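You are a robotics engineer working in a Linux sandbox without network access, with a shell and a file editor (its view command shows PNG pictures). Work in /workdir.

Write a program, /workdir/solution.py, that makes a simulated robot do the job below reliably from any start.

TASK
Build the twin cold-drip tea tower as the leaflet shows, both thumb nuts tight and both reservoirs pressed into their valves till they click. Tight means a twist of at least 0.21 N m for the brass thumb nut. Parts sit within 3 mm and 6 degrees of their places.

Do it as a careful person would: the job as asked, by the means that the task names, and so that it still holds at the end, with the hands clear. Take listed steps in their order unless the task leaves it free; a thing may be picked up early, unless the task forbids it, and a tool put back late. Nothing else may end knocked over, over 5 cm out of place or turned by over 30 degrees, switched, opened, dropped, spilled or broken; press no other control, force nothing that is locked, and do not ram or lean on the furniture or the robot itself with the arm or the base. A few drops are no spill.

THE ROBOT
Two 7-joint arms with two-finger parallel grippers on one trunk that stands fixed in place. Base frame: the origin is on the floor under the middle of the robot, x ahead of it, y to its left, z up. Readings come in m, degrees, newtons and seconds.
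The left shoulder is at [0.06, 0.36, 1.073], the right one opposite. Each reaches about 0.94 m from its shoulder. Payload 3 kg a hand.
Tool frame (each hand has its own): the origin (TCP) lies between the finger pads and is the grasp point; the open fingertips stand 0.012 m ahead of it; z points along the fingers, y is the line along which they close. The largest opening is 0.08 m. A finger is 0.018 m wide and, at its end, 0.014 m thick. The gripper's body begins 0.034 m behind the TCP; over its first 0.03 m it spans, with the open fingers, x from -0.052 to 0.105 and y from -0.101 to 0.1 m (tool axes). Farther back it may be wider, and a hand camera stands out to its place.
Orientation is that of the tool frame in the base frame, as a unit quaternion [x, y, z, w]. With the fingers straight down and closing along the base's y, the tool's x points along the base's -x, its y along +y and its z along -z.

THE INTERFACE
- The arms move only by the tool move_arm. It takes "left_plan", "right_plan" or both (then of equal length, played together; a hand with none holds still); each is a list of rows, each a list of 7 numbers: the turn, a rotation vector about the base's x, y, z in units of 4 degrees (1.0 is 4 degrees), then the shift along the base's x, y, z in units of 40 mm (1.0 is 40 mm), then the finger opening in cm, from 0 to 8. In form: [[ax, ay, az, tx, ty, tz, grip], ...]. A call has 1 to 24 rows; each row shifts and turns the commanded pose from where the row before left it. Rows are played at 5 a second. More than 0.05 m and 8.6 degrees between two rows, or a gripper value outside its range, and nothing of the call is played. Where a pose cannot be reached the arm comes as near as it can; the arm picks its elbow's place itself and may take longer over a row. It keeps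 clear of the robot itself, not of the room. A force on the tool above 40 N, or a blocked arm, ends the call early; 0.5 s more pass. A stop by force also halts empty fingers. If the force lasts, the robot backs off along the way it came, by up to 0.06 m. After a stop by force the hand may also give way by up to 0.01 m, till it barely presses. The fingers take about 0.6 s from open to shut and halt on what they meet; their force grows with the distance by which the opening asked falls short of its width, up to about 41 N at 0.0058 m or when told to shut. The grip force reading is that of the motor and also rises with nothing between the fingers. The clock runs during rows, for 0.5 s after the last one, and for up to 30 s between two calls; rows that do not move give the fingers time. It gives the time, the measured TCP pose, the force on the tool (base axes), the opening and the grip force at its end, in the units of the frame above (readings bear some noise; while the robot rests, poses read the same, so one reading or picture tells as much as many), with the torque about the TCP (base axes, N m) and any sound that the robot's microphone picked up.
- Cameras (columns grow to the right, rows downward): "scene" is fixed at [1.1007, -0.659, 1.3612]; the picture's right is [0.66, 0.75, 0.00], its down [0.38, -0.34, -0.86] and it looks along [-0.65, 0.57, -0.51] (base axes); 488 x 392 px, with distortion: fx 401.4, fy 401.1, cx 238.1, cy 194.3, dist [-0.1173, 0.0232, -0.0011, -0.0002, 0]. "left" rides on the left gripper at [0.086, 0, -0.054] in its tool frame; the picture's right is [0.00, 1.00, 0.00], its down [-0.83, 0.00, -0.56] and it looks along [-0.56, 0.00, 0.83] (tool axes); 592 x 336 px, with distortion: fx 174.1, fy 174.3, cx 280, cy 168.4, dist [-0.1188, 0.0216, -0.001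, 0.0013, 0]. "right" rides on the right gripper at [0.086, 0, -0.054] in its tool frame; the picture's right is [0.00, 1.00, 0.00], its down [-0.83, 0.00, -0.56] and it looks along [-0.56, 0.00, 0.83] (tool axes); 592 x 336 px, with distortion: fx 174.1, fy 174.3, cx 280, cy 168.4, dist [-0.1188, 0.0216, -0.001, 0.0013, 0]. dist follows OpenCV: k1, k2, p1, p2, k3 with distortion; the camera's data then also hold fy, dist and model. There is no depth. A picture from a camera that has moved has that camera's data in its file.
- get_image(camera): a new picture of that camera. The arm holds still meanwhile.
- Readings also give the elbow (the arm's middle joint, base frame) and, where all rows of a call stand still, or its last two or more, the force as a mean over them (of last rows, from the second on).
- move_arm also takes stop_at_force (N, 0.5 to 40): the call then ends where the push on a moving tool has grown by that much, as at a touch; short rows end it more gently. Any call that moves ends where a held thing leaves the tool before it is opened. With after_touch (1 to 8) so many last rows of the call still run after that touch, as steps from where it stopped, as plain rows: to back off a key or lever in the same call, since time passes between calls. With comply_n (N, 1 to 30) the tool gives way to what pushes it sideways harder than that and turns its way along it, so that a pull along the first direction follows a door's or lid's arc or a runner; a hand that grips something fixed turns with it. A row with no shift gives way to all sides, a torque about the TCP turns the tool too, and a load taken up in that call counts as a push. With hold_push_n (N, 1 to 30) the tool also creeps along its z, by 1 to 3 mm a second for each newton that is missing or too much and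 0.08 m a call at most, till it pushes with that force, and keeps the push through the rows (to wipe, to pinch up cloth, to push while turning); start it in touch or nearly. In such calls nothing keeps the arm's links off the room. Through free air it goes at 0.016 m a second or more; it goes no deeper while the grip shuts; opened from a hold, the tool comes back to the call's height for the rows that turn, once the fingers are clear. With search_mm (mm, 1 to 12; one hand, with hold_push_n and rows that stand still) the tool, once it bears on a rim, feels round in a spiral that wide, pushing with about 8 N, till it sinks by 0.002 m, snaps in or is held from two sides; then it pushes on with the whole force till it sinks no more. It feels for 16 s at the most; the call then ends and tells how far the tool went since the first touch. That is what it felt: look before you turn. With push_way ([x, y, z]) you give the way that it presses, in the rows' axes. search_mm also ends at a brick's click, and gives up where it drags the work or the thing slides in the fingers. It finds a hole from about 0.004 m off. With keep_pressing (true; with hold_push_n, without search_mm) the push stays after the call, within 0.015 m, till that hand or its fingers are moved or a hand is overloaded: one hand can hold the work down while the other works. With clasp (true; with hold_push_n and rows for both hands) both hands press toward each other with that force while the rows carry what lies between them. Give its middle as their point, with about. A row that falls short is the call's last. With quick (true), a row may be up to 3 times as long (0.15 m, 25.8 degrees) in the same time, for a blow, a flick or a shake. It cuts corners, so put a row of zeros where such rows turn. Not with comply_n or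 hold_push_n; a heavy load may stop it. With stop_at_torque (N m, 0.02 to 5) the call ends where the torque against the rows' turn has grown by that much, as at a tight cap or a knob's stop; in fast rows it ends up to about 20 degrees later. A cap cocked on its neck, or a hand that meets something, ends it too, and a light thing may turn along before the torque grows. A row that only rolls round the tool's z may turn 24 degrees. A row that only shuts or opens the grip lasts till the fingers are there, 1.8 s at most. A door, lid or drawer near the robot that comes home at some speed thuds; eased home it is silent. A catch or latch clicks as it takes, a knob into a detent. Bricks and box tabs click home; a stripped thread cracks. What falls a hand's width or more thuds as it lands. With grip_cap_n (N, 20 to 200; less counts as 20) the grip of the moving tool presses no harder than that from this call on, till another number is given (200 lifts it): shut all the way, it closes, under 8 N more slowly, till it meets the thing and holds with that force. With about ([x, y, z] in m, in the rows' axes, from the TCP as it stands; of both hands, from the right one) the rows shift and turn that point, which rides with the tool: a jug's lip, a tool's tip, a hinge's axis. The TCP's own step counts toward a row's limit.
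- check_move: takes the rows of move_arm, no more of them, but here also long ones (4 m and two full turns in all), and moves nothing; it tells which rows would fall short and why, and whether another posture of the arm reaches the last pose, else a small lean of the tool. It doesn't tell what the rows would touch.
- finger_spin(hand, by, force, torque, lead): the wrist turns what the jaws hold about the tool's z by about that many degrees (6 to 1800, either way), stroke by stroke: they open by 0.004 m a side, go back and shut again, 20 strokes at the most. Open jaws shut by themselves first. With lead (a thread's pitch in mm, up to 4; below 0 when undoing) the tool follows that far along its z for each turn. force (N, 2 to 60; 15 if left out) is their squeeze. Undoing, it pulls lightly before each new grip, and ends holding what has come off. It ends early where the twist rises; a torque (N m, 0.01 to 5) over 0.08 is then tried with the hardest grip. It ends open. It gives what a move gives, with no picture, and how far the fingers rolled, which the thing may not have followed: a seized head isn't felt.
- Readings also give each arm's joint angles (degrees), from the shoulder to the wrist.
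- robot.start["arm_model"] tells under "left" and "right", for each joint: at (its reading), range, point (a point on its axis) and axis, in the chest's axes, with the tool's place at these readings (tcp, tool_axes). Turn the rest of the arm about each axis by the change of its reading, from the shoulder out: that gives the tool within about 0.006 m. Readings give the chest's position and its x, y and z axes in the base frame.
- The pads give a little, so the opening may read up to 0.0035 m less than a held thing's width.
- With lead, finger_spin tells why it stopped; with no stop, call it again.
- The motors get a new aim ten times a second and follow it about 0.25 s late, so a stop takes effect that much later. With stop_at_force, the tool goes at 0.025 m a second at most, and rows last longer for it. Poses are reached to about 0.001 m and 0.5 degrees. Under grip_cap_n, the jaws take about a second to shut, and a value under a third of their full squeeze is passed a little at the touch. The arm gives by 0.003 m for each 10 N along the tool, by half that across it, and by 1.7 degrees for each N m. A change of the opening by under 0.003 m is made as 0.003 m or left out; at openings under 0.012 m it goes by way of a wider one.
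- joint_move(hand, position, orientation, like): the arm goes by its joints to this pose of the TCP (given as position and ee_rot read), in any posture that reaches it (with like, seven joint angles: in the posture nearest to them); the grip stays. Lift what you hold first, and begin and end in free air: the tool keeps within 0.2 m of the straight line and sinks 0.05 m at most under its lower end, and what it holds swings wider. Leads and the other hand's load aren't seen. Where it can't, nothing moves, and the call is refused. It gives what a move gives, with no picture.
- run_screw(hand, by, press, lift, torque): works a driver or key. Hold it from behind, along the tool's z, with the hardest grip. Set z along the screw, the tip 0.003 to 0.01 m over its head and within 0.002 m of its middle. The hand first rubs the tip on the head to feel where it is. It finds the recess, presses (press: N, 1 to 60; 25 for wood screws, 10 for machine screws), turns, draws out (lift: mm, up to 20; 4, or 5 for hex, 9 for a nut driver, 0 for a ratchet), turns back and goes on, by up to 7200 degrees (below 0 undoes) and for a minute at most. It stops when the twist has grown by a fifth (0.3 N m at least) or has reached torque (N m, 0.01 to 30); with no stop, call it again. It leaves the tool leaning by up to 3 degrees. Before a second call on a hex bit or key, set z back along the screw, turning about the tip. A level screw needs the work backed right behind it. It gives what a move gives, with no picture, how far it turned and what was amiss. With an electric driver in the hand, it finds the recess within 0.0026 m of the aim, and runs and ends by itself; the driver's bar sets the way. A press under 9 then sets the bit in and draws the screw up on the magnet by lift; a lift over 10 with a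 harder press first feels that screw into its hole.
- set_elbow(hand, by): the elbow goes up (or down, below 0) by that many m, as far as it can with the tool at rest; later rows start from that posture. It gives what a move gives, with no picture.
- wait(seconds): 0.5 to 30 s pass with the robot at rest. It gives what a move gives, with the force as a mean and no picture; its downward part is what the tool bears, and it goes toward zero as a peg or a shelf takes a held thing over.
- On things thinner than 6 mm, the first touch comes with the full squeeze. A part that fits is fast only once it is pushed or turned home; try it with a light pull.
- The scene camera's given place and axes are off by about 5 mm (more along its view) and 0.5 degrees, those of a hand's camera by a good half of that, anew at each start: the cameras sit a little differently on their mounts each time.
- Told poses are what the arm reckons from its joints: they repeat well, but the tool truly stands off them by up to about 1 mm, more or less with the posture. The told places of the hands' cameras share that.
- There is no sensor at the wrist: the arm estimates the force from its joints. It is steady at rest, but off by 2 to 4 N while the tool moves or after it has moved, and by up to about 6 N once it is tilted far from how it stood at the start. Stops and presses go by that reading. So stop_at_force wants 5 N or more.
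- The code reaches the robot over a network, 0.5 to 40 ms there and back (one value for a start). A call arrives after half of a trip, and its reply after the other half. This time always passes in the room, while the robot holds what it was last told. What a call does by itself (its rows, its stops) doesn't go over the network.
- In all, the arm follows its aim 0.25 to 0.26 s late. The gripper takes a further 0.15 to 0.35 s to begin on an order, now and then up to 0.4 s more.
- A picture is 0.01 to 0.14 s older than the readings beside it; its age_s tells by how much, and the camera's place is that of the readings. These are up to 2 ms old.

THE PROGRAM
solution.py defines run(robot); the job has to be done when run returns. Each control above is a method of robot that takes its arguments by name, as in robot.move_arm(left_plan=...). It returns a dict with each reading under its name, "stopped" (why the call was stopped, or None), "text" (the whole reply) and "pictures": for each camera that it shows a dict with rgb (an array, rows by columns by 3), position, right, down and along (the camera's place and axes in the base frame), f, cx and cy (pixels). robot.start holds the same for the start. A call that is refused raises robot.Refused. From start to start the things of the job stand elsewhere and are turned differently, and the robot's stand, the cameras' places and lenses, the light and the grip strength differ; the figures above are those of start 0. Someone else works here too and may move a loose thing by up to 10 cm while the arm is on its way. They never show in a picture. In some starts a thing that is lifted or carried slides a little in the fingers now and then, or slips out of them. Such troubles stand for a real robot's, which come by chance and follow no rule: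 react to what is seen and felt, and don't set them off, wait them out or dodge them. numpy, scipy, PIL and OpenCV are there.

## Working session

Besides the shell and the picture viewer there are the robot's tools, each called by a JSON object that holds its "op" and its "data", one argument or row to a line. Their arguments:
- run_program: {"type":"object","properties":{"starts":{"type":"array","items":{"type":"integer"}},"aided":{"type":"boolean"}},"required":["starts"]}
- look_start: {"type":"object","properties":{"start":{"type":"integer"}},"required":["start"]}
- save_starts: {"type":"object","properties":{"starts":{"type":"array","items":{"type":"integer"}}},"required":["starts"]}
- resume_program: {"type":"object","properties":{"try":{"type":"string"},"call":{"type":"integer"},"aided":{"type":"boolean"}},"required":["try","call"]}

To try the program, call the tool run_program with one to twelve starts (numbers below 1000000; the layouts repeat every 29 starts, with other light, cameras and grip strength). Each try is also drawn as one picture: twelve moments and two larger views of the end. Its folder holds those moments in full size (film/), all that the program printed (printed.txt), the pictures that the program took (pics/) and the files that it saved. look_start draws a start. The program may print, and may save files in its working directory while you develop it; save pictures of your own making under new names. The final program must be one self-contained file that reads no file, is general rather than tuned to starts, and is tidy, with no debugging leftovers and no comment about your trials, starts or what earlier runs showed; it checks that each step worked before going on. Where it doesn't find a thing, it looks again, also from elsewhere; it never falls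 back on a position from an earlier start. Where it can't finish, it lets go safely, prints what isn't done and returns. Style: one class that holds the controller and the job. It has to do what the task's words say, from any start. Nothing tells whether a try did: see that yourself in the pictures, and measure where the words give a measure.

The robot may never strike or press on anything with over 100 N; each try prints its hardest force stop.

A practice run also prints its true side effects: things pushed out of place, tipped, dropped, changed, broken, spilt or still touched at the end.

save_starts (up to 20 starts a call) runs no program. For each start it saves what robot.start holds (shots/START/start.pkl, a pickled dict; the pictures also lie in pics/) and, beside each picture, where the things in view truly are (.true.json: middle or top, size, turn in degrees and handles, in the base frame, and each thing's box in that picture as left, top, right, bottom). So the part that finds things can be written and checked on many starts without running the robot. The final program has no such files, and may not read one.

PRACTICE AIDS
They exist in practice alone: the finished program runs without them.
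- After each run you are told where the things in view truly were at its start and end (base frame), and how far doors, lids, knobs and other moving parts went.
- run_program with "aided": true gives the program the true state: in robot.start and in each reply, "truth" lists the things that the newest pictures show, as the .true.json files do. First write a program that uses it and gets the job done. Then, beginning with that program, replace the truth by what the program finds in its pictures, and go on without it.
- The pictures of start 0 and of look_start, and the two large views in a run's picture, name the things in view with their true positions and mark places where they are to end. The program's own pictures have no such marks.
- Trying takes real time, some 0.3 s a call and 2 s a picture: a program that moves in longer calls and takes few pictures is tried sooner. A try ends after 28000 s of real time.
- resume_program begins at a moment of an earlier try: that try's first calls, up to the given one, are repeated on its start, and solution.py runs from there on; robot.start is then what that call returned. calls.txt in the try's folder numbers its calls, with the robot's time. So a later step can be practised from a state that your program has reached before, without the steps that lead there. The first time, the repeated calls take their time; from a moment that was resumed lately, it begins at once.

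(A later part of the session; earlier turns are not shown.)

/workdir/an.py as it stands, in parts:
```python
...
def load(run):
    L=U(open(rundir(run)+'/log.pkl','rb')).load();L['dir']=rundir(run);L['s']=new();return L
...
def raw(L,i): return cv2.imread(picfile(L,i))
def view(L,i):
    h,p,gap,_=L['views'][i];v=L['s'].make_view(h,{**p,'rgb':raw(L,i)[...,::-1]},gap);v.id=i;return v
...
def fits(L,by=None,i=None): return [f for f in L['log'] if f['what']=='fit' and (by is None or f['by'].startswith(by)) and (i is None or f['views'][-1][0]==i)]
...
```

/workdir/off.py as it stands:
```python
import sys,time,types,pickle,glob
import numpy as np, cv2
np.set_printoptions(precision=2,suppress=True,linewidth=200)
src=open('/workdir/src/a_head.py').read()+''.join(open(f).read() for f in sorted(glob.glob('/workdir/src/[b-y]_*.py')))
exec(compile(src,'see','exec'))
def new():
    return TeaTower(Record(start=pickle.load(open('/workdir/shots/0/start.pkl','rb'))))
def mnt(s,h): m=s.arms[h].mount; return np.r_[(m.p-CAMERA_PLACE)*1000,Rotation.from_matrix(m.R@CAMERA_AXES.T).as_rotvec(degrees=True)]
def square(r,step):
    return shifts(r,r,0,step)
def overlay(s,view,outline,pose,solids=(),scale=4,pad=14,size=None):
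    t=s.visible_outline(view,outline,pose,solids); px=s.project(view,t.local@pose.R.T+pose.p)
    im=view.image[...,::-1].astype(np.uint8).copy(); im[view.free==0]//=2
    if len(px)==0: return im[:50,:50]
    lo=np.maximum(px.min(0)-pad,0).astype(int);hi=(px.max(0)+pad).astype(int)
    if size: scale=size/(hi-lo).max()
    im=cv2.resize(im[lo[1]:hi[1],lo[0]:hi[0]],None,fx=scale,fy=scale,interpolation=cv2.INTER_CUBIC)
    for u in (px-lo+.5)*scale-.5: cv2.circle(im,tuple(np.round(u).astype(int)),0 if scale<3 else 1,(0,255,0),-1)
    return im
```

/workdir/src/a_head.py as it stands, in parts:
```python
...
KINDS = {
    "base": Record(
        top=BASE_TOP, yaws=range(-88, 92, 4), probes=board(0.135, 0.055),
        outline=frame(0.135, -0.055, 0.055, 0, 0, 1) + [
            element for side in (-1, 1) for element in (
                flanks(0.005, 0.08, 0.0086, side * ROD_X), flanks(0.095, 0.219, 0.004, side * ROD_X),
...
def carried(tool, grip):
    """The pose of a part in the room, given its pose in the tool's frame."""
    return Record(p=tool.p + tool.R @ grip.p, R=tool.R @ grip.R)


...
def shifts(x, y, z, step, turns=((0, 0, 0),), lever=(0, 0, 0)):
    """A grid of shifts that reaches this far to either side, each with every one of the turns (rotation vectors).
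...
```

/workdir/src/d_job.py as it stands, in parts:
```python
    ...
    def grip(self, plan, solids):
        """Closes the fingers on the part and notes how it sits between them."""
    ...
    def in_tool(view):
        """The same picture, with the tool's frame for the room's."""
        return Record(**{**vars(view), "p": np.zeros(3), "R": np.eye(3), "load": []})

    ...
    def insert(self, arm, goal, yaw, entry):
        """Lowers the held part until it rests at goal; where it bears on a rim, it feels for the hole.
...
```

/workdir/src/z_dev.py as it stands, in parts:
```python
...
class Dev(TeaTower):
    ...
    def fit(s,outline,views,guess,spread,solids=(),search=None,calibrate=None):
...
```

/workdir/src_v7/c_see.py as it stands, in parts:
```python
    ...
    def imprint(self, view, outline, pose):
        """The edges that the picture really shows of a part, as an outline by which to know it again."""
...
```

```bash
cd /workdir; cat an.py ed.py; sed -n '/#306/,$p' runs/032_start65/printed.txt | cut -c1-210 | head -150
```

```text
from off import *
import off,json,os
from vw import mont,hs,vs
class U(pickle.Unpickler):
    def find_class(s,m,n):
        return getattr(off,n) if m.startswith('<') else super().find_class(m,n)
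def rundir(run): return glob.glob(f'/workdir/runs/{run}*')[0]
def load(run):
    L=U(open(rundir(run)+'/log.pkl','rb')).load();L['dir']=rundir(run);L['s']=new();return L
def picfile(L,i):
    if 'files' not in L:
        L['files']={}
        J=[(f,np.array(json.load(open(f))['position'])) for f in sorted(glob.glob(L['dir']+'/pics/*.json'),key=lambda f:(int(os.path.basename(f).split('_')[0]),f)) if not f.endswith('true.json') and not os.path.basename(f).startswith('000')]
        k=0
        for j in sorted(L['views']):
            while np.abs(J[k][1]-L['views'][j][1]['position']).max()>1e-4 or L['views'][j][0] not in J[k][0]: k+=1
            L['files'][j]=J[k][0][:-5]+'.png';k+=1
    return L['files'][i]
def raw(L,i): return cv2.imread(picfile(L,i))
def view(L,i):
    h,p,gap,_=L['views'][i];v=L['s'].make_view(h,{**p,'rgb':raw(L,i)[...,::-1]},gap);v.id=i;return v
def views_of(L,f):
    for h,m in f['mounts'].items(): L['s'].arms[h].mount=Record(p=m.p.copy(),R=m.R.copy())
    V=[]
    for i,p,R,ld in f['views']:
        v=view(L,i);v.p,v.R,v.load=p,R,ld;V.append(v)
    return V
def fits(L,by=None,i=None): return [f for f in L['log'] if f['what']=='fit' and (by is None or f['by'].startswith(by)) and (i is None or f['views'][-1][0]==i)]
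def show(L,f,size=400,only=None):
    V=views_of(L,f)
    return [overlay(L['s'],v,f['outline'],f['result'],f['solids'],size=size) for v in (V if only is None else V[-only:])]
A,B,C,D,Z=('/workdir/src/'+n for n in('a_head.py','b_move.py','c_see.py','d_job.py','z_dev.py'))
def sub(f,a,b):
    s=open(f).read();assert s.count(a)==1,(f,a[:70],s.count(a));open(f,'w').write(s.replace(a,b))
def between(f,a,b,new):
    s=open(f).read();i=s.index(a);j=s.index(b,i+1) if b else len(s);open(f,'w').write(s[:i]+new+s[j:])
     find_tower   #306 p [518.  -55.1 765.7] d [ 0.2  0.  -0.3] [-0.01  0.02 -0.02] q0.78 n1909
     find_tower   #306 p [520.3  -4.5 765.7] d [-1.7  1.5 -0.3] [ 0.    0.01 -1.47] q0.25 n629
     find_tower   #306 p [813.6 102.8 765.9] d [-8.4 -3.2 -0.1] [ 0.   -0.    0.06] q0.16 n427
     find_tower   #306 p [871.5  81.6 765.3] d [ 9.5 -8.4 -0.7] [ 0.01  0.01 -1.08] q0.20 n412
SURVEY #306 tower [518.  -55.1 766. ] -2.63 lid(384,188|0.79) lid(324,66|0.81) rese(300,-90|0.69) rese(708,-107|0.59) valv(704,58|0.89) valv(423,66|0.82) nut(568,-193|0.92) nut(804,-191|0.87) shel(849,94|0.96) 
 mount left [0.59 3.18 1.23] [ 0.16 -0.11 -0.14]
 mount right [-0.43 -0.09 -1.47] [ 0.06 -0.08 -0.09]
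TAKE #306 t435 real117 brew glass left [513.  57. 832.] tilt 0 along 0 aside 0 roll 0 yaws -86 -40 gap 22.3 
   untwist #308 right [-35.4, -28.4, 21.1, 129.1, 10.2, 77.7, -18.9] -> [-17.0, -26.3, 6.1, 129.1, 2.7, 77.0, -12.1] [-0.0008, -0.3319, 1.3929]
   untwist #311 left [4.4, 12.8, 22.2, 106.9, -5.5, 61.5, -28.8] -> [23.5, 12.3, 1.9, 106.5, -0.3, 61.5, -31.9] [0.1939, 0.299, 1.3641]
     approach.locate #314 p [513.1  56.3 832. ] d [ 0.1 -0.4  0. ] [-0.   -0.01 -0.  ] q0.66 n102
     is_there     #314 p [513.1  56.3 832. ] d [-0. -0. -0.] [-0.   -0.01  0.  ] q0.64 n100
     approach.locate #316 p [513.4  56.5 832.2] d [0.3 0.2 0.2] [ 0.02 -0.02  0.  ] q0.74 n316
     is_there     #316 p [513.5  56.6 832.4] d [0.1 0.1 0.2] [ 0.02 -0.01 -0.  ] q0.82 n223
   lower #318 855.2->825.2 at 825.7  F [-1.1, 1.9, -0.7] M [-0.24, -0.2, 0.33] w73.4
     is_there     #319 p [513.4  56.6 832.4] d [0.  0.1 0.2] [-0.    0.02 -0.  ] q0.73 n228
   fingers 0.0 -> 52.9 gf 33.0
     grip         #321 p [ 0.1  0.6 -6.6] d [-0.3  0.6 -0. ] [ 0.05 -0.01  0.  ] q0.72 n170
   lower #322 825.6->860.6 at 860.3  F [-1.3, 1.2, -1.2] M [-0.13, -0.23, 0.08] w51.7
 FIT #322 brew glass 0.042
  !TRUTH #326 brew glass [0.61, -0.097, 1.05] tilt 1 off 16
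     check_grip   #326 p [ 0.1  0.6 -6.6] d [ 0. -0. -0.] [0. 0. 0.] q0.29 n63
     check_grip   #326 p [-6.   0.7 -9.6] d [-6.2  0.1 -2.9] [-0.02 11.74  0.  ] q0.40 n84
   !SLID #326 [-6.   0.7 -9.6] tilt 12.1 w51.7 true-belief [-0.9 -0.  19.8] tilt 1
     find_tower   #326 p [518.5 -55.4 765.5] d [ 0.5 -0.3 -0.5] [ 0.01  0.01 -0.07] q0.91 n244
     aim          #326 p [518.2 -55.3 866.3] d [-0.3  0.1 -0.2] [0.   0.   0.23] q0.95 n124
  !TRUTH #329 brew glass [0.564, -0.061, 0.914] tilt 12 off 20
     check_grip   #329 p [-6.   0.7 -9.6] d [-0.  0.  0.] [-0.    0.01  0.  ] q0.40 n83
     check_grip   #329 p [-12.4   0.7  -0.5] d [-6.4  0.   9.1] [-0.01 10.53 -0.  ] q0.39 n74
   grip #329 [-6.   0.7 -9.6] tilt 0.3 w51.7 true-belief [-1.3 -0.2 19.8] tilt 12
     aim          #329 p [518.2 -55.2 866.1] d [-0.3  0.2 -0.4] [-0.01 -0.    0.25] q0.87 n216
  !TRUTH #331 brew glass [0.565, -0.061, 0.908] tilt 11 off 20
     check_grip   #331 p [-6.1  0.7 -9.6] d [-0. -0. -0.] [ 0. -0. -0.] q0.34 n71
     check_grip   #331 p [-13.9   0.7   1.1] d [-7.8  0.1 10.7] [-0.02 11.87 -0.  ] q0.42 n77
   grip #331 [-6.   0.7 -9.6] tilt 1.0 w51.7 true-belief [-0.6  0.2 19.6] tilt 11
     aim          #331 p [518.2 -55.1 866. ] d [-0.3  0.3 -0.5] [-0.01 -0.01  0.25] q0.86 n311
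   #332 move_arm: stopped in row 4 (left hand): the force on the tool passed its limit at 40 N (the readings are from after the stop); the commanded pose is now the measured one
Setback: the left arm's move ended early (stopped in row 4 (left hand): the force on the tool passed its limit at 40 N (the readings are from after the stop); the commanded pose is now the measured one).
   lower #333 953.3->983.3 at 982.6  F [-1.0, -0.3, -1.8] M [0.07, -0.16, 0.22] w51.9
  !TRUTH #337 brew glass [0.516, 0.052, 0.828] tilt 11 off 15
     check_grip   #337 p [-6.1  0.6 -9.6] d [-0. -0. -0.] [ 0.01 -0.   -0.  ] q0.34 n72
     check_grip   #337 p [ -9.8   0.6 -13. ] d [-3.8 -0.1 -3.5] [ 0.01  5.48 -0.  ] q0.47 n84
   grip #337 [-6.   0.7 -9.6] tilt 0.1 w51.9 true-belief [-0.4 -1.2 15.2] tilt 11
   home 821.6
   lower #339 854.6->830.6 at 861.6 TOUCH F [-1.3, -0.4, 1.6] M [0.01, -0.18, 0.19] w51.7
  !TRUTH #340 brew glass [0.513, 0.052, 0.817] tilt 11 off 15
   #341 move_arm: the left tool went since the first touch: [-0.0036, -0.0011, -0.0164] | stopped in row 2 (left hand): it sank and bears again, or is held from two sides; the commanded pose is now the measured
  !TRUTH #342 brew glass [0.51, 0.052, 0.8] tilt 11 off 15
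     check_grip   #342 p [-6.1  0.7 -9.6] d [-0.  0. -0.] [-0.01  0.    0.  ] q0.33 n65
     check_grip   #342 p [-9.9  0.8 -8.7] d [-3.9  0.1  0.9] [-0.03  4.26  0.  ] q0.44 n78
   !SLID #342 [-9.9  0.8 -8.7] tilt 4.8 w51.7 true-belief [-0.  -0.7 14.6] tilt 11
   lower #344 845.7->821.7 at 845.9 TOUCH F [-0.1, 2.6, 1.0] M [0.0, -0.23, 0.19] w51.7
  !TRUTH #345 brew glass [0.51, 0.054, 0.802] tilt 16 off 15
   #346 move_arm: the left tool went since the first touch: [0.0004, -0.0014, -0.0028]
     check_grip   #347 p [-9.9  0.8 -8.7] d [ 0. -0.  0.] [ 0.01 -0.   -0.  ] q0.37 n73
     check_grip   #347 p [-9.7  0.7 -8.9] d [ 0.2 -0.  -0.2] [-0.01  3.4  -0.  ] q0.41 n71
   grip #347 [-9.9  0.8 -8.7] tilt 0.2 w51.7 true-belief [ 3.2 -1.2 14.7] tilt 11
   lower #349 843.9->819.9 at 843.1 TOUCH F [0.3, 1.6, 1.3] M [-0.05, -0.04, 0.16] w51.7
   #351 move_arm: the left tool went since the first touch: [0.0006, -0.0007, -0.0044]
  !TRUTH #352 brew glass [0.51, 0.059, 0.792] tilt 3 off 17
  !TRUTH #352 valve [0.425, 0.085, 0.77] tilt 0 off 19
     check_grip   #352 p [-9.9  0.7 -8.7] d [-0. -0. -0.] [ 0. -0.  0.] q0.29 n56
     check_grip   #352 p [-10.5   0.9  -8.1] d [-0.6  0.1  0.7] [-0.02  8.84  0.01] q0.44 n57
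   grip #352 [-9.9  0.8 -8.7] tilt 0.2 w51.9 true-belief [ 7.5 -0.7 15.2] tilt 3
   lower #354 839.5->815.5 at 838.3 TOUCH F [-0.9, 0.8, 1.5] M [0.01, -0.15, 0.18] w51.9
   #356 move_arm: the left tool went since the first touch: [-0.0032, 0.0018, -0.0011]
  !TRUTH #357 brew glass [0.507, 0.063, 0.791] tilt 0 off 17
  !TRUTH #357 valve [0.425, 0.093, 0.77] tilt 0 off 27
     check_grip   #357 p [-9.9  0.7 -8.7] d [-0. -0. -0.] [ 0.  0. -0.] q0.24 n46
     check_grip   #357 p [-9.1  0.8 -8.7] d [ 0.8  0.  -0. ] [-0.01  8.83 -0.  ] q0.53 n66
   !SLID #357 [-9.1  0.8 -8.7] tilt 8.4 w51.9 true-belief [ 3.7 -0.3 16.2] tilt 0
   lower #359 838.2->814.2 at 837.5 TOUCH F [0.4, 1.0, 1.1] M [-0.1, -0.02, 0.19] w51.7
  !TRUTH #360 valve [0.426, 0.091, 0.77] tilt 0 off 25
   #361 move_arm: the left tool went since the first touch: [-0.0002, 0.0033, -0.0002]
  !TRUTH #362 brew glass [0.509, 0.063, 0.791] tilt 0 off 17
     check_grip   #362 p [-9.1  0.8 -8.9] d [-0.1 -0.  -0.1] [ 0.01 -0.   -0.  ] q0.28 n44
     check_grip   #362 p [ -8.1   0.8 -11.1] d [ 1.   0.  -2.3] [ 0.01 -0.82 -0.  ] q0.53 n60
   !SLID #362 [ -8.1   0.8 -11.1] tilt 1.0 w51.7 true-belief [ 9.  -0.  16.4] tilt 0
While putting it back: the brew glass does not go in.
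   fingers 0.0 -> 51.7 gf 33.0
   lower #365 838.2->754.0 at 837.3 TOUCH F [0.8, 1.7, 0.4] M [-0.2, 0.11, 0.1] w51.7
   fingers 61.7 -> 61.7 gf 0.1
   untwist #370 left [-7.2, -21.2, 27.7, 139.9, 25.7, 48.5, -52.4] -> [14.2, -18.9, 7.6, 140.4, 15.7, 46.0, -45.2] [0.0329, 0.3558, 1.3982]
  !TRUTH #375 brew glass [0.511, 0.057, 0.791] tilt 0 off 147
  !TRUTH #375 valve [0.428, 0.092, 0.77] tilt 0 off 27
     find_tower   #388 p [518.  -55.3 765.8] d [-0.5  0.1 -0.2] [0.01 0.03 0.08] q0.79 n2200
     find_tower   #388 p [518.   -6.5 766.3] d [-2.   3.5  0.3] [ 0.    0.   -0.33] q0.21 n582
     find_tower   #388 p [872.6  93.3 765.8] d [ 8.6  3.3 -0.2] [-0.   -0.   -0.99] q0.18 n379
     find_tower   #388 p [817.1 104.2 765.9] d [-4.9 -1.8 -0.1] [ 0.01  0.   -0.08] q0.17 n443
SURVEY #388 tower [518.  -55.3 766. ] -2.63 lid(324,66|0.85) lid(383,188|0.84) rese(708,-107|0.71) rese(301,-90|0.65) valv(704,57|0.91) valv(428,91|0.88) nut(568,-193|0.89) nut(804,-191|0.84) shel(849,94|0.97) 
 mount left [0.59 3.18 1.23] [ 0.16 -0.11 -0.14]
 mount right [-0.43 -0.09 -1.47] [ 0.06 -0.08 -0.09]
TAKE #388 t602 real582 brew glass left [510.  58. 832.] tilt 0 along 0 aside 0 roll 0 yaws -82 -140 gap 21.0 
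   untwist #391 left [-4.7, 16.9, 32.0, 102.5, -9.9, 63.6, -10.6] -> [18.4, 14.6, 6.6, 102.8, -1.9, 62.7, -15.4] [0.2079, 0.301, 1.3579]
     approach.locate #394 p [511.3  56.3 832.2] d [ 0.9 -1.8 -0.1] [-0.   -0.01  0.  ] q0.64 n102
     is_there     #394 p [511.3  56.3 832.2] d [-0. -0. -0.] [-0.   -0.01  0.  ] q0.64 n102
     approach.locate #396 p [511.6  56.5 832.6] d [0.4 0.2 0.4] [ 0.04 -0.03  0.  ] q0.76 n322
     is_there     #396 p [511.7  56.7 832.8] d [0.  0.2 0.2] [ 0.03 -0.   -0.  ] q0.84 n221
   lower #398 855.6->825.6 at 825.2  F [-1.4, 0.6, 1.6] M [-0.07, -0.22, 0.36] w73.8
     is_there     #399 p [511.4  56.6 832.4] d [-0.3  0.  -0.2] [-0.    0.02 -0.  ] q0.80 n240
   fingers 0.0 -> 52.5 gf 33.5
     grip         #401 p [ 0.4  0.6 -6.8] d [-0.1  0.6  0.2] [ 0.07 -0.02 -0.  ] q0.71 n161
   lower #402 825.6->860.6 at 860.5  F [-0.3, -1.0, -2.0] M [0.13, -0.19, -0.04] w52.5
 FIT #402 brew glass 0.042
     check_grip   #405 p [ 0.3  0.6 -6.8] d [-0.  0. -0.] [ 0.   -0.02 -0.  ] q0.76 n160
     check_grip   #405 p [ 0.2  0.6 -6.7] d [-0.2  0.   0.1] [ 0.   -0.24  0.  ] q0.78 n167
   grip #405 [ 0.4  0.6 -6.8] tilt 0.2 w52.5 true-belief [ 0.9 -0.9  0.4] tilt 0
     find_tower   #405 p [517.9 -55.2 765.5] d [-0.2  0.1 -0.5] [ 0.    0.01 -0.08] q0.90 n341
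     aim          #405 p [517.7 -55.1 866.6] d [-0.2  0.1  0.1] [-0.    0.01  0.15] q0.93 n162
   untwist #407 left [21.9, 17.9, 20.8, 91.7, -6.5, 71.4, -96.0] -> [34.9, 17.0, 5.7, 91.6, -1.5, 71.2, -99.0] [0.196, 0.2553, 1.351]
     check_grip   #409 p [ 0.4  0.6 -6.8] d [-0.  0.  0.] [-0.01 -0.    0.  ] q0.75 n159
     check_grip   #409 p [ 0.3  0.6 -6.7] d [-0.   0.1  0. ] [-0.02 -0.01  0.  ] q0.75 n157
   grip #409 [ 0.4  0.6 -6.8] tilt 0.1 w52.5 true-belief [ 0.9 -0.3 -0. ] tilt 0
     aim          #409 p [517.9 -55.2 866.7] d [-0.  -0.1  0.2] [-0.    0.    0.15] q0.93 n299
     check_grip   #411 p [ 0.3  0.6 -6.8] d [-0.  0.  0.] [-0.01 -0.01  0.  ] q0.77 n162
     check_grip   #411 p [ 0.2  0.6 -6.7] d [-0.1  0.   0.1] [-0.03 -0.08  0.  ] q0.77 n165
   grip #411 [ 0.4  0.6 -6.8] tilt 0.1 w52.5 true-belief [ 1.1 -1.1 -0.1] tilt 0
     aim          #411 p [517.9 -55.3 867. ] d [ 0.  -0.1  0.5] [-0.01 -0.02  0.14] q0.92 n420
   home 916.2
   lower #414 945.2->921.2 at 920.8  F [-1.5, 0.2, -1.4] M [0.06, -0.27, 0.33] w52.5
   lower #415 921.2->904.2 at 916.6 TOUCH F [-1.2, 0.6, -0.5] M [-0.11, -0.24, 0.3] w52.5
   fingers 64.0 -> 63.6 gf 0.0
     inspect      #419 p [559.8 -57.  923.2] d [-0.   0.1  0.2] [ 0.01  0.   -0.  ] q0.72 n171
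Not done: a filter is not fitted; a filter is not fitted; a spacer is not fitted; a spacer is not fitted; a shelf is not fitted; a nut is not fitted; a nut is not fitted; a valve is not fitted; a valve is not f
END #424 t667 real703 filled 5
```

```bash
cd /workdir; cat t_slide.py; grep -h '!SLID' runs/0[12]*/printed.txt runs/03*/printed.txt | cut -c1-160 | tail -80
```

```text
from an import *
import sys
def ang(R): return Rotation.from_matrix(R).as_rotvec(degrees=True)
rng=np.random.default_rng(0)
for run in sys.argv[1:]:
  L=load(run);s=L['s'];seen=set();held=None
  for f in fits(L,'check_grip'):
    i=f['views'][-1][0]
    if i in seen: continue
    seen.add(i);v=views_of(L,f)[0]
    lk=[l for l in L['log'] if l['what']=='look' and l['id']==i][0]
    if lk['by']=='take':
        kind=[k for k in KINDS if len(KINDS[k].outline)==len(f['outline']) and all(np.allclose(a.at,b.at) and a.form==b.form for a,b in zip(KINDS[k].outline,f['outline']))][0]
        g=s.fit(KINDS[kind].outline,[v],f['guess'],f['spread']);imp=s.imprint(v,KINDS[kind].outline,g);print(kind,i,'dots',len(imp[0].points),'of',g.shown);held=1;continue
    if not held or kind=='shelf': continue
    t0=time.time()
    a=s.fit(imp,[v],g,[1e-4]*3+[.05]*3);B=[.005,.0002,.005,.1,8,.1];S=shifts(.006,0,.01,.001,14)
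    b=s.fit(imp,[v],g,B,(),S)
    out='  %d still %d slid %d %s %.1f%s'%(i,a.support,b.support,((b.p-g.p)*1e3).round(1),ang(b.R@g.R.T)[1],' ALARM'*(b.support>1.15*a.support+3))
    for amp in (1,1):
        d=amp*rng.uniform(-1,1,3)*[.003,.007,10];h=Record(p=g.p+[d[0],0,d[1]],R=turn([0,np.radians(d[2]),0])@g.R)
        a=s.fit(imp,[v],h,[1e-4]*3+[.05]*3);b=s.fit(imp,[v],h,B,(),S);r=b if b.support>1.15*a.support+3 else h
        out+=' | %s %d/%d err %s %.1f'%((d*[1e3,1e3,1]).round(1),a.support,b.support,((r.p-g.p)*1e3)[[0,2]].round(1),ang(r.R@g.R.T)[1])
    print(out,'%.1fs'%(time.time()-t0))
   !SLID #437 [-77.    1.3  57.2] tilt 6.5 w51.8 true-belief [ 0.5 -3.6  7.4] tilt 4
   !SLID #445 [-84.9   1.2  50.5] tilt 7.0 w51.6 true-belief [ 0.7 -3.   1.1] tilt 7
   !SLID #449 [-94.6   0.5  43.2] tilt 7.8 w51.6 true-belief [ 6.2 -2.8 -1.5] tilt 7
   !SLID #453 [-92.6   1.4  37.8] tilt 0.2 w51.7 true-belief [ 2.2 -4.  -3.1] tilt 4
   !SLID #459 [-93.6   1.4  36. ] tilt 5.1 w51.6 true-belief [ 4.2 -3.2  4.5] tilt 1
   !SLID #463 [-89.    1.4  43.9] tilt 2.4 w51.6 true-belief [-0.9 -3.3 -4.2] tilt 6
   !SLID #467 [-94.1   1.4  33.8] tilt 3.2 w51.7 true-belief [ 6.3 -2.9  8.2] tilt 7
   !SLID #475 [-95.5   1.4  31.1] tilt 1.0 w51.7 true-belief [ 6.2 -3.4  9.1] tilt 5
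   !SLID #519 [-95.8  -1.7 -15.5] tilt 8.0 w51.6 true-belief [-0.2  2.  34.4] tilt 17
   !SLID #521 [-94.9  -2.6 -16.6] tilt 7.8 w51.6 true-belief [-1.4  2.5 37.5] tilt 18
   !SLID #525 [-91.1  -3.  -16.7] tilt 4.9 w51.6 true-belief [-5.8  2.8 34. ] tilt 17
   !SLID #530 [-83.3  -2.8  -8.9] tilt 12.6 w54.0 true-belief [-15.4 -13.   10.1] tilt 11
   !SLID #536 [-81.8  -2.1  -7.1] tilt 0.5 w52.7 true-belief [-14.7  -7.5 -14.3] tilt 13
   !SLID #540 [-79.2  -1.   -7.3] tilt 3.1 w53.1 true-belief [-11.7 -11.  -26.7] tilt 13
   !SLID #548 [-84.6  -1.  -11. ] tilt 16.0 w51.3 true-belief [-12.6  -0.7   1.8] tilt 13
   !SLID #552 [-94.5  -1.   -9.7] tilt 2.4 w51.3 true-belief [-1.7 -1.3  0.5] tilt 4
   !SLID #621 [89.8  2.  26.7] tilt 12.3 w51.9 true-belief [-12.1   0.7  29.9] tilt 26
   !SLID #625 [87.7  1.4 32.5] tilt 10.2 w51.9 true-belief [-9.2  1.4 23. ] tilt 26
   !SLID #629 [88.9  0.6 41.1] tilt 3.6 w51.9 true-belief [-9.2  3.  15.2] tilt 26
   !SLID #633 [89.2  0.6 39.9] tilt 3.1 w51.9 true-belief [-8.9  2.4 17. ] tilt 27
   !SLID #637 [90.9  0.6 40.5] tilt 13.1 w51.8 true-belief [0.  1.8 1.6] tilt 14
   !SLID #639 [91.   0.5 40.4] tilt 1.6 w51.8 true-belief [-0.4  1.7  0.9] tilt 3
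   !SLID #154 [-2.  -0.2 -4. ] tilt 1.2 w55.1 true-belief [-0.3 -0.3  2.6] tilt 0
   !SLID #196 [27.1  0.3 -3.5] tilt 3.9 w52.1 true-belief [ 2.1 -1.   1. ] tilt 4
   !SLID #200 [26.5 -0.1 -4.8] tilt 2.1 w52.1 true-belief [ 1.3 -0.6  0.9] tilt 2
   !SLID #204 [28.   0.  -7.3] tilt 1.8 w52.1 true-belief [ 0.  -1.4  3.2] tilt 0
   !SLID #120 [ 3.9  0.1 -2. ] tilt 9.5 w54.0 true-belief [ 3.9 -0.1  2.6] tilt 8
   !SLID #140 [ 5.5  0.2 -0.7] tilt 2.9 w54.0 true-belief [ 3.3 -0.3  1.6] tilt 16
   !SLID #248 [35.5  0.5  2.3] tilt 2.8 w51.9 true-belief [ 0.7 -1.1 -0.9] tilt 3
   !SLID #496 [-0.5  0.1  5.2] tilt 0.2 w28.1 true-belief [-1.   0.8 -0.5] tilt 0
   !SLID #661 [ 1.6  0.1 -9.3] tilt 0.6 w54.0
   !SLID #666 [ 2.2  0.1 -9.6] tilt 0.6 w54.0
   !SLID #688 [-6.7 -0.  -3.4] tilt 0.2 w55.4
   !SLID #74 [ 1.1  0.2 -0.1] tilt 0.8 w53.8 true-belief [-0.9  0.   1.3] tilt 1
   !SLID #327 [0.2 0.2 4.1] tilt 0.2 w16.8 true-belief [-0.6 -0.7  1.6] tilt 0
   !SLID #1156 [-1.  -0.  -7.2] tilt 3.8 w54.2
   !SLID #1159 [-0.2  0.1 -7.5] tilt 1.0 w54.2
   !SLID #1166 [ 0.7  0.1 -7.9] tilt 2.0 w54.0
   !SLID #1212 [-1.4  0.8  7.1] tilt 2.2 w14.5 true-belief [ 2.  -0.3 -1.7] tilt 0
   !SLID #102 [35.3  0.3  2.3] tilt 2.1 w51.8 true-belief [-0.8 -1.2  0.2] tilt 2
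   !SLID #209 [ 0.5 -0.1  7.8] tilt 0.4 w10.5 true-belief [ 0.  -1.6  0.4] tilt 0
   !SLID #331 [-42.2  -0.   22.1] tilt 1.1 w51.6 true-belief [ 1.2  0.2 -0.4] tilt 1
   !SLID #775 [-0.1  0.   3.7] tilt 1.4 w14.6 true-belief [ 0.4  1.2 -1.9] tilt 0
   !SLID #780 [-2.3  0.1  3.4] tilt 2.1 w14.6 true-belief [ 2.2  0.1 -1.8] tilt 1
   !SLID #260 [ 1.4 -0.3  0.4] tilt 0.1 w11.0 true-belief [0.2 0.7 2.1] tilt 1
   !SLID #328 [4.7 0.3 1.8] tilt 3.0 w17.5 true-belief [-1.3 -0.9  1.7] tilt 0
   !SLID #454 [-1.3  0.4  2.5] tilt 0.8 w29.3 true-belief [246.4 140.4 -16.1] tilt 0
   !SLID #227 [ 7.9  0.1 10.9] tilt 6.0 w29.2 true-belief [-7.7 -0.3 -7.7] tilt 0
   !SLID #338 [2.4 0.  2.5] tilt 1.5 w17.0 true-belief [-2.1  0.   3.1] tilt 1
   !SLID #352 [3.6 0.4 2.2] tilt 2.3 w17.0 true-belief [-2.2 -0.2  2.6] tilt 0
   !SLID #70 [-2.5  0.4  3.8] tilt 31.7 w17.0 true-belief [ 2.9 -0.3 -0.2] tilt 29
   !SLID #69 [0.8 0.4 2.4] tilt 38.9 w17.0 true-belief [ 0.5 -0.1  0.6] tilt 39
   !SLID #219 [35.1  0.5  6.1] tilt 3.9 w51.8 true-belief [0.7 0.1 0.4] tilt 4
   !SLID #261 [ 2.   0.5 -6.3] tilt 0.9 w52.1 true-belief [ 1.3 -0.4  1.4] tilt 1
   !SLID #416 [-5.   0.5  7.9] tilt 88.5 w17.3 true-belief [ 1.5 -0.9  0.9] tilt 92
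   !SLID #470 [0.8 0.6 5.2] tilt 0.7 w17.0 true-belief [ 0.9  0.9 -0.1] tilt 1
   !SLID #546 [33.8  0.7 13.7] tilt 2.1 w52.1 true-belief [0.8 0.4 0.2] tilt 2
   !SLID #557 [33.7  0.7 13.8] tilt 1.2 w52.1 true-belief [0.9 0.1 0.1] tilt 0
   !SLID #801 [-4.7  0.5 -4.9] tilt 0.4 w55.6
   !SLID #70 [-2.8  0.1 -7.3] tilt 43.0 w55.5
   !SLID #139 [ 3.9 -0.3 -0.6] tilt 1.1 w55.3 true-belief [-2.6  1.1 -1.1] tilt 0
   !SLID #356 [44.3  0.8 14.3] tilt 2.8 w51.9 true-belief [-0.3  0.9  0.3] tilt 1
   !SLID #372 [5.5 0.2 5.5] tilt 1.3 w51.5 true-belief [ 0.9 -0.7  0.9] tilt 1
   !SLID #575 [ 1.3  0.3 -2.5] tilt 1.6 w32.8 true-belief [ 0.1 -1.1  1.9] tilt 0
   !SLID #605 [-0.7  0.3 -8.5] tilt 1.1 w55.4
   !SLID #696 [0.1 0.1 4.2] tilt 4.5 w14.6 true-belief [ 1.7 -1.1 -0.5] tilt 0
   !SLID #202 [15.2  0.6  8.1] tilt 1.9 w51.7 true-belief [ 0.4  1.  -0.1] tilt 2
   !SLID #249 [-0.1  0.5 -8.3] tilt 0.4 w52.0 true-belief [-0.8 -0.2  2. ] tilt 1
   !SLID #252 [-2.   0.5 -6.3] tilt 1.1 w52.0 true-belief [ 0.3 -0.6  0.3] tilt 1
   !SLID #55 [ 3.2  0.1 -3.1] tilt 0.6 w55.4 true-belief [0.1 1.4 0.8] tilt 0
   !SLID #437 [23.7  0.1 11.5] tilt 1.6 w52.2 true-belief [0.9 0.8 0.6] tilt 1
   !SLID #137 [35.4  0.3  5.8] tilt 2.8 w51.9 true-belief [ 0.4 -1.2 -0.1] tilt 3
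   !SLID #381 [-42.   -0.1  21. ] tilt 0.9 w51.9 true-belief [-0.2  0.9  0.2] tilt 1
   !SLID #398 [-41.8  -0.   21.7] tilt 0.8 w51.9 true-belief [-0.5  0.2  0.2] tilt 1
   !SLID #723 [-1.4 -0.1  4.9] tilt 1.4 w14.8 true-belief [ 3.3 -1.3 -2.8] tilt 0
   !SLID #129 [25.2  0.5  1.6] tilt 2.5 w51.9 true-belief [0.3 0.6 0. ] tilt 2
   !SLID #326 [-6.   0.7 -9.6] tilt 12.1 w51.7 true-belief [-0.9 -0.  19.8] tilt 1
   !SLID #342 [-9.9  0.8 -8.7] tilt 4.8 w51.7 true-belief [-0.  -0.7 14.6] tilt 11
   !SLID #357 [-9.1  0.8 -8.7] tilt 8.4 w51.9 true-belief [ 3.7 -0.3 16.2] tilt 0
   !SLID #362 [ -8.1   0.8 -11.1] tilt 1.0 w51.7 true-belief [ 9.  -0.  16.4] tilt 0
```

```bash
cd /workdir; export OMP_NUM_THREADS=1; cat > /tmp/s1.py <<'E'
import sys;sys.path.insert(0,'/workdir')
from an import *
L=load('032_start65')
ims=[cv2.resize(raw(L,i)[60:336,130:430],None,fx=2,fy=2,interpolation=cv2.INTER_CUBIC) for i in (321,326,329,331)]
cv2.imwrite('/workdir/v/s1.png',np.vstack([np.hstack(ims[:2]),np.hstack(ims[2:])]))
E
python /tmp/s1.py; head -20 off.py; grep -h 'grip #\|SLID #' runs/02[3-9]*/printed.txt runs/03*/printed.txt | grep true-belief | python -c "
import sys,re
for l in sys.stdin:
    m=re.search(r'true-belief \[(.*?)\]',l);v=[float(x) for x in m.group(1).split()]
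    if 4<max(map(abs,v))<60: print(l.rstrip())
" | head -60
```

```text
import sys,time,types,pickle,glob
import numpy as np, cv2
np.set_printoptions(precision=2,suppress=True,linewidth=200)
src=open('/workdir/src/a_head.py').read()+''.join(open(f).read() for f in sorted(glob.glob('/workdir/src/[b-y]_*.py')))
exec(compile(src,'see','exec'))
def new():
    return TeaTower(Record(start=pickle.load(open('/workdir/shots/0/start.pkl','rb'))))
def mnt(s,h): m=s.arms[h].mount; return np.r_[(m.p-CAMERA_PLACE)*1000,Rotation.from_matrix(m.R@CAMERA_AXES.T).as_rotvec(degrees=True)]
def square(r,step):
    return shifts(r,r,0,step)
def overlay(s,view,outline,pose,solids=(),scale=4,pad=14,size=None):
    t=s.visible_outline(view,outline,pose,solids); px=s.project(view,t.local@pose.R.T+pose.p)
    im=view.image[...,::-1].astype(np.uint8).copy(); im[view.free==0]//=2
    if len(px)==0: return im[:50,:50]
    lo=np.maximum(px.min(0)-pad,0).astype(int);hi=(px.max(0)+pad).astype(int)
    if size: scale=size/(hi-lo).max()
    im=cv2.resize(im[lo[1]:hi[1],lo[0]:hi[0]],None,fx=scale,fy=scale,interpolation=cv2.INTER_CUBIC)
    for u in (px-lo+.5)*scale-.5: cv2.circle(im,tuple(np.round(u).astype(int)),0 if scale<3 else 1,(0,255,0),-1)
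    return im
   !SLID #227 [ 7.9  0.1 10.9] tilt 6.0 w29.2 true-belief [-7.7 -0.3 -7.7] tilt 0
   !SLID #326 [-6.   0.7 -9.6] tilt 12.1 w51.7 true-belief [-0.9 -0.  19.8] tilt 1
   grip #329 [-6.   0.7 -9.6] tilt 0.3 w51.7 true-belief [-1.3 -0.2 19.8] tilt 12
   grip #331 [-6.   0.7 -9.6] tilt 1.0 w51.7 true-belief [-0.6  0.2 19.6] tilt 11
   grip #337 [-6.   0.7 -9.6] tilt 0.1 w51.9 true-belief [-0.4 -1.2 15.2] tilt 11
   !SLID #342 [-9.9  0.8 -8.7] tilt 4.8 w51.7 true-belief [-0.  -0.7 14.6] tilt 11
   grip #347 [-9.9  0.8 -8.7] tilt 0.2 w51.7 true-belief [ 3.2 -1.2 14.7] tilt 11
   grip #352 [-9.9  0.8 -8.7] tilt 0.2 w51.9 true-belief [ 7.5 -0.7 15.2] tilt 3
   !SLID #357 [-9.1  0.8 -8.7] tilt 8.4 w51.9 true-belief [ 3.7 -0.3 16.2] tilt 0
   !SLID #362 [ -8.1   0.8 -11.1] tilt 1.0 w51.7 true-belief [ 9.  -0.  16.4] tilt 0
```

View /workdir/v/s1.png

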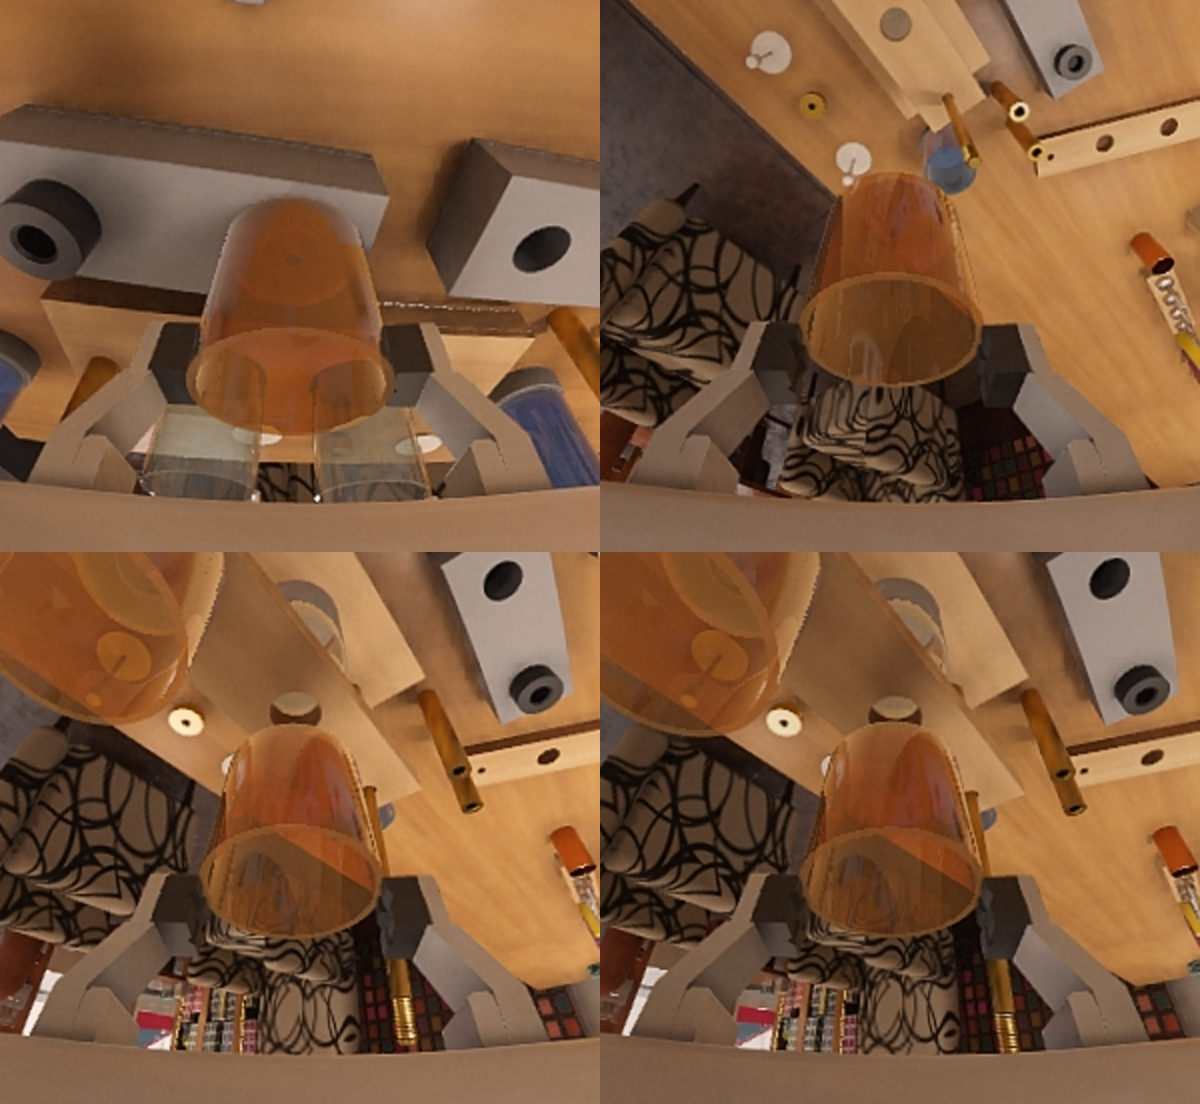

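```bash
cd /workdir; export OMP_NUM_THREADS=1; cat > /tmp/s2.py <<'E'
import sys;sys.path.insert(0,'/workdir')
from an import *
NAMES={'beaker':'glass beaker','shelf':'tower shelf','brew glass':'amber brew glass','filter':'white filter','spacer':'brass spacer','nut':'brass thumb nut','valve':'black drip valve','reservoir':'blue reservoir','lid':'wooden lid'}
def middle(kind,pose): return pose.p-pose.R[:,2]*KINDS[kind].solids[-1][2]/2
out=[]
for run in sys.argv[2:]:
  try: L=load(run)
  except Exception as e: print(run,e);continue
  s=L['s'];ids={f['views'][-1][0] for f in fits(L,'check_grip')}
  for lk in L['log']:
    if lk['what']!='look' or not lk['held'] or lk['id'] not in ids or lk['held'].kind=='shelf' or not hasattr(lk['held'],'imprint'): continue
    h=lk['held'];i=lk['id'];hand=L['views'][i][0];s.arms[hand].mount=lk['mount'];v=view(L,i);V=[s.in_tool(v)]
    T=[t for t in L['views'][i][3] or [] if t['name']==NAMES[h.kind]]
    def err(g):
        if not T: return np.full(3,np.nan)
        m=middle(h.kind,carried(v,g));t=min(T,key=lambda t:np.linalg.norm(m-t['centre']));return (t['centre']-m)@v.R*1e3
    still=s.fit(h.imprint,V,h.grip,[1e-4]*3+[.05]*3);res=[still]
    for o in (0,0.015):
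        g=Record(p=h.grip.p-o*v.R[2]*(1,0,1),R=h.grip.R)
        res.append(s.fit(h.imprint,V,g,[0.005,0.0002,0.005,0.1,8,0.1],(),shifts(0.006,0,0.01,0.001,np.outer(range(-14,15),(0,1,0)))))
    out.append((run,i,h.kind,len(h.imprint[0].points),h.grip.p,[(r.support,r.quality,r.p-h.grip.p,Rotation.from_matrix(r.R@h.grip.R.T).as_rotvec(degrees=True)[1],err(r)) for r in res]))
pickle.dump(out,open(sys.argv[1],'wb'))
E
ls -d runs/02[0-9]* runs/03* | xargs -n1 basename | tr '\n' ' '
R=($(ls -d runs/02[1-9]* runs/03* | xargs -n1 basename)); A=(); B=(); for i in ${!R[@]}; do if ((i%2)); then A+=(${R[i]}); else B+=(${R[i]}); fi; done
time (python /tmp/s2.py /tmp/sa.pkl ${A[@]} & python /tmp/s2.py /tmp/sb.pkl ${B[@]}; wait)
```

```text
020_start0 021_start30 021_start32 021_start36 021_start39 022_start33 022_start34 023_start37 023_start63 024_start41 024_start62 025_start45 025_start61 026_start37 026_start63 027_start76 027_start85 028_start68 028_start72 029_start65 029_start73 029_start78 029_start84 030_start65 031_start65 032_start65 
real	2m9.257s
user	3m32.283s
sys	0m22.159s
```

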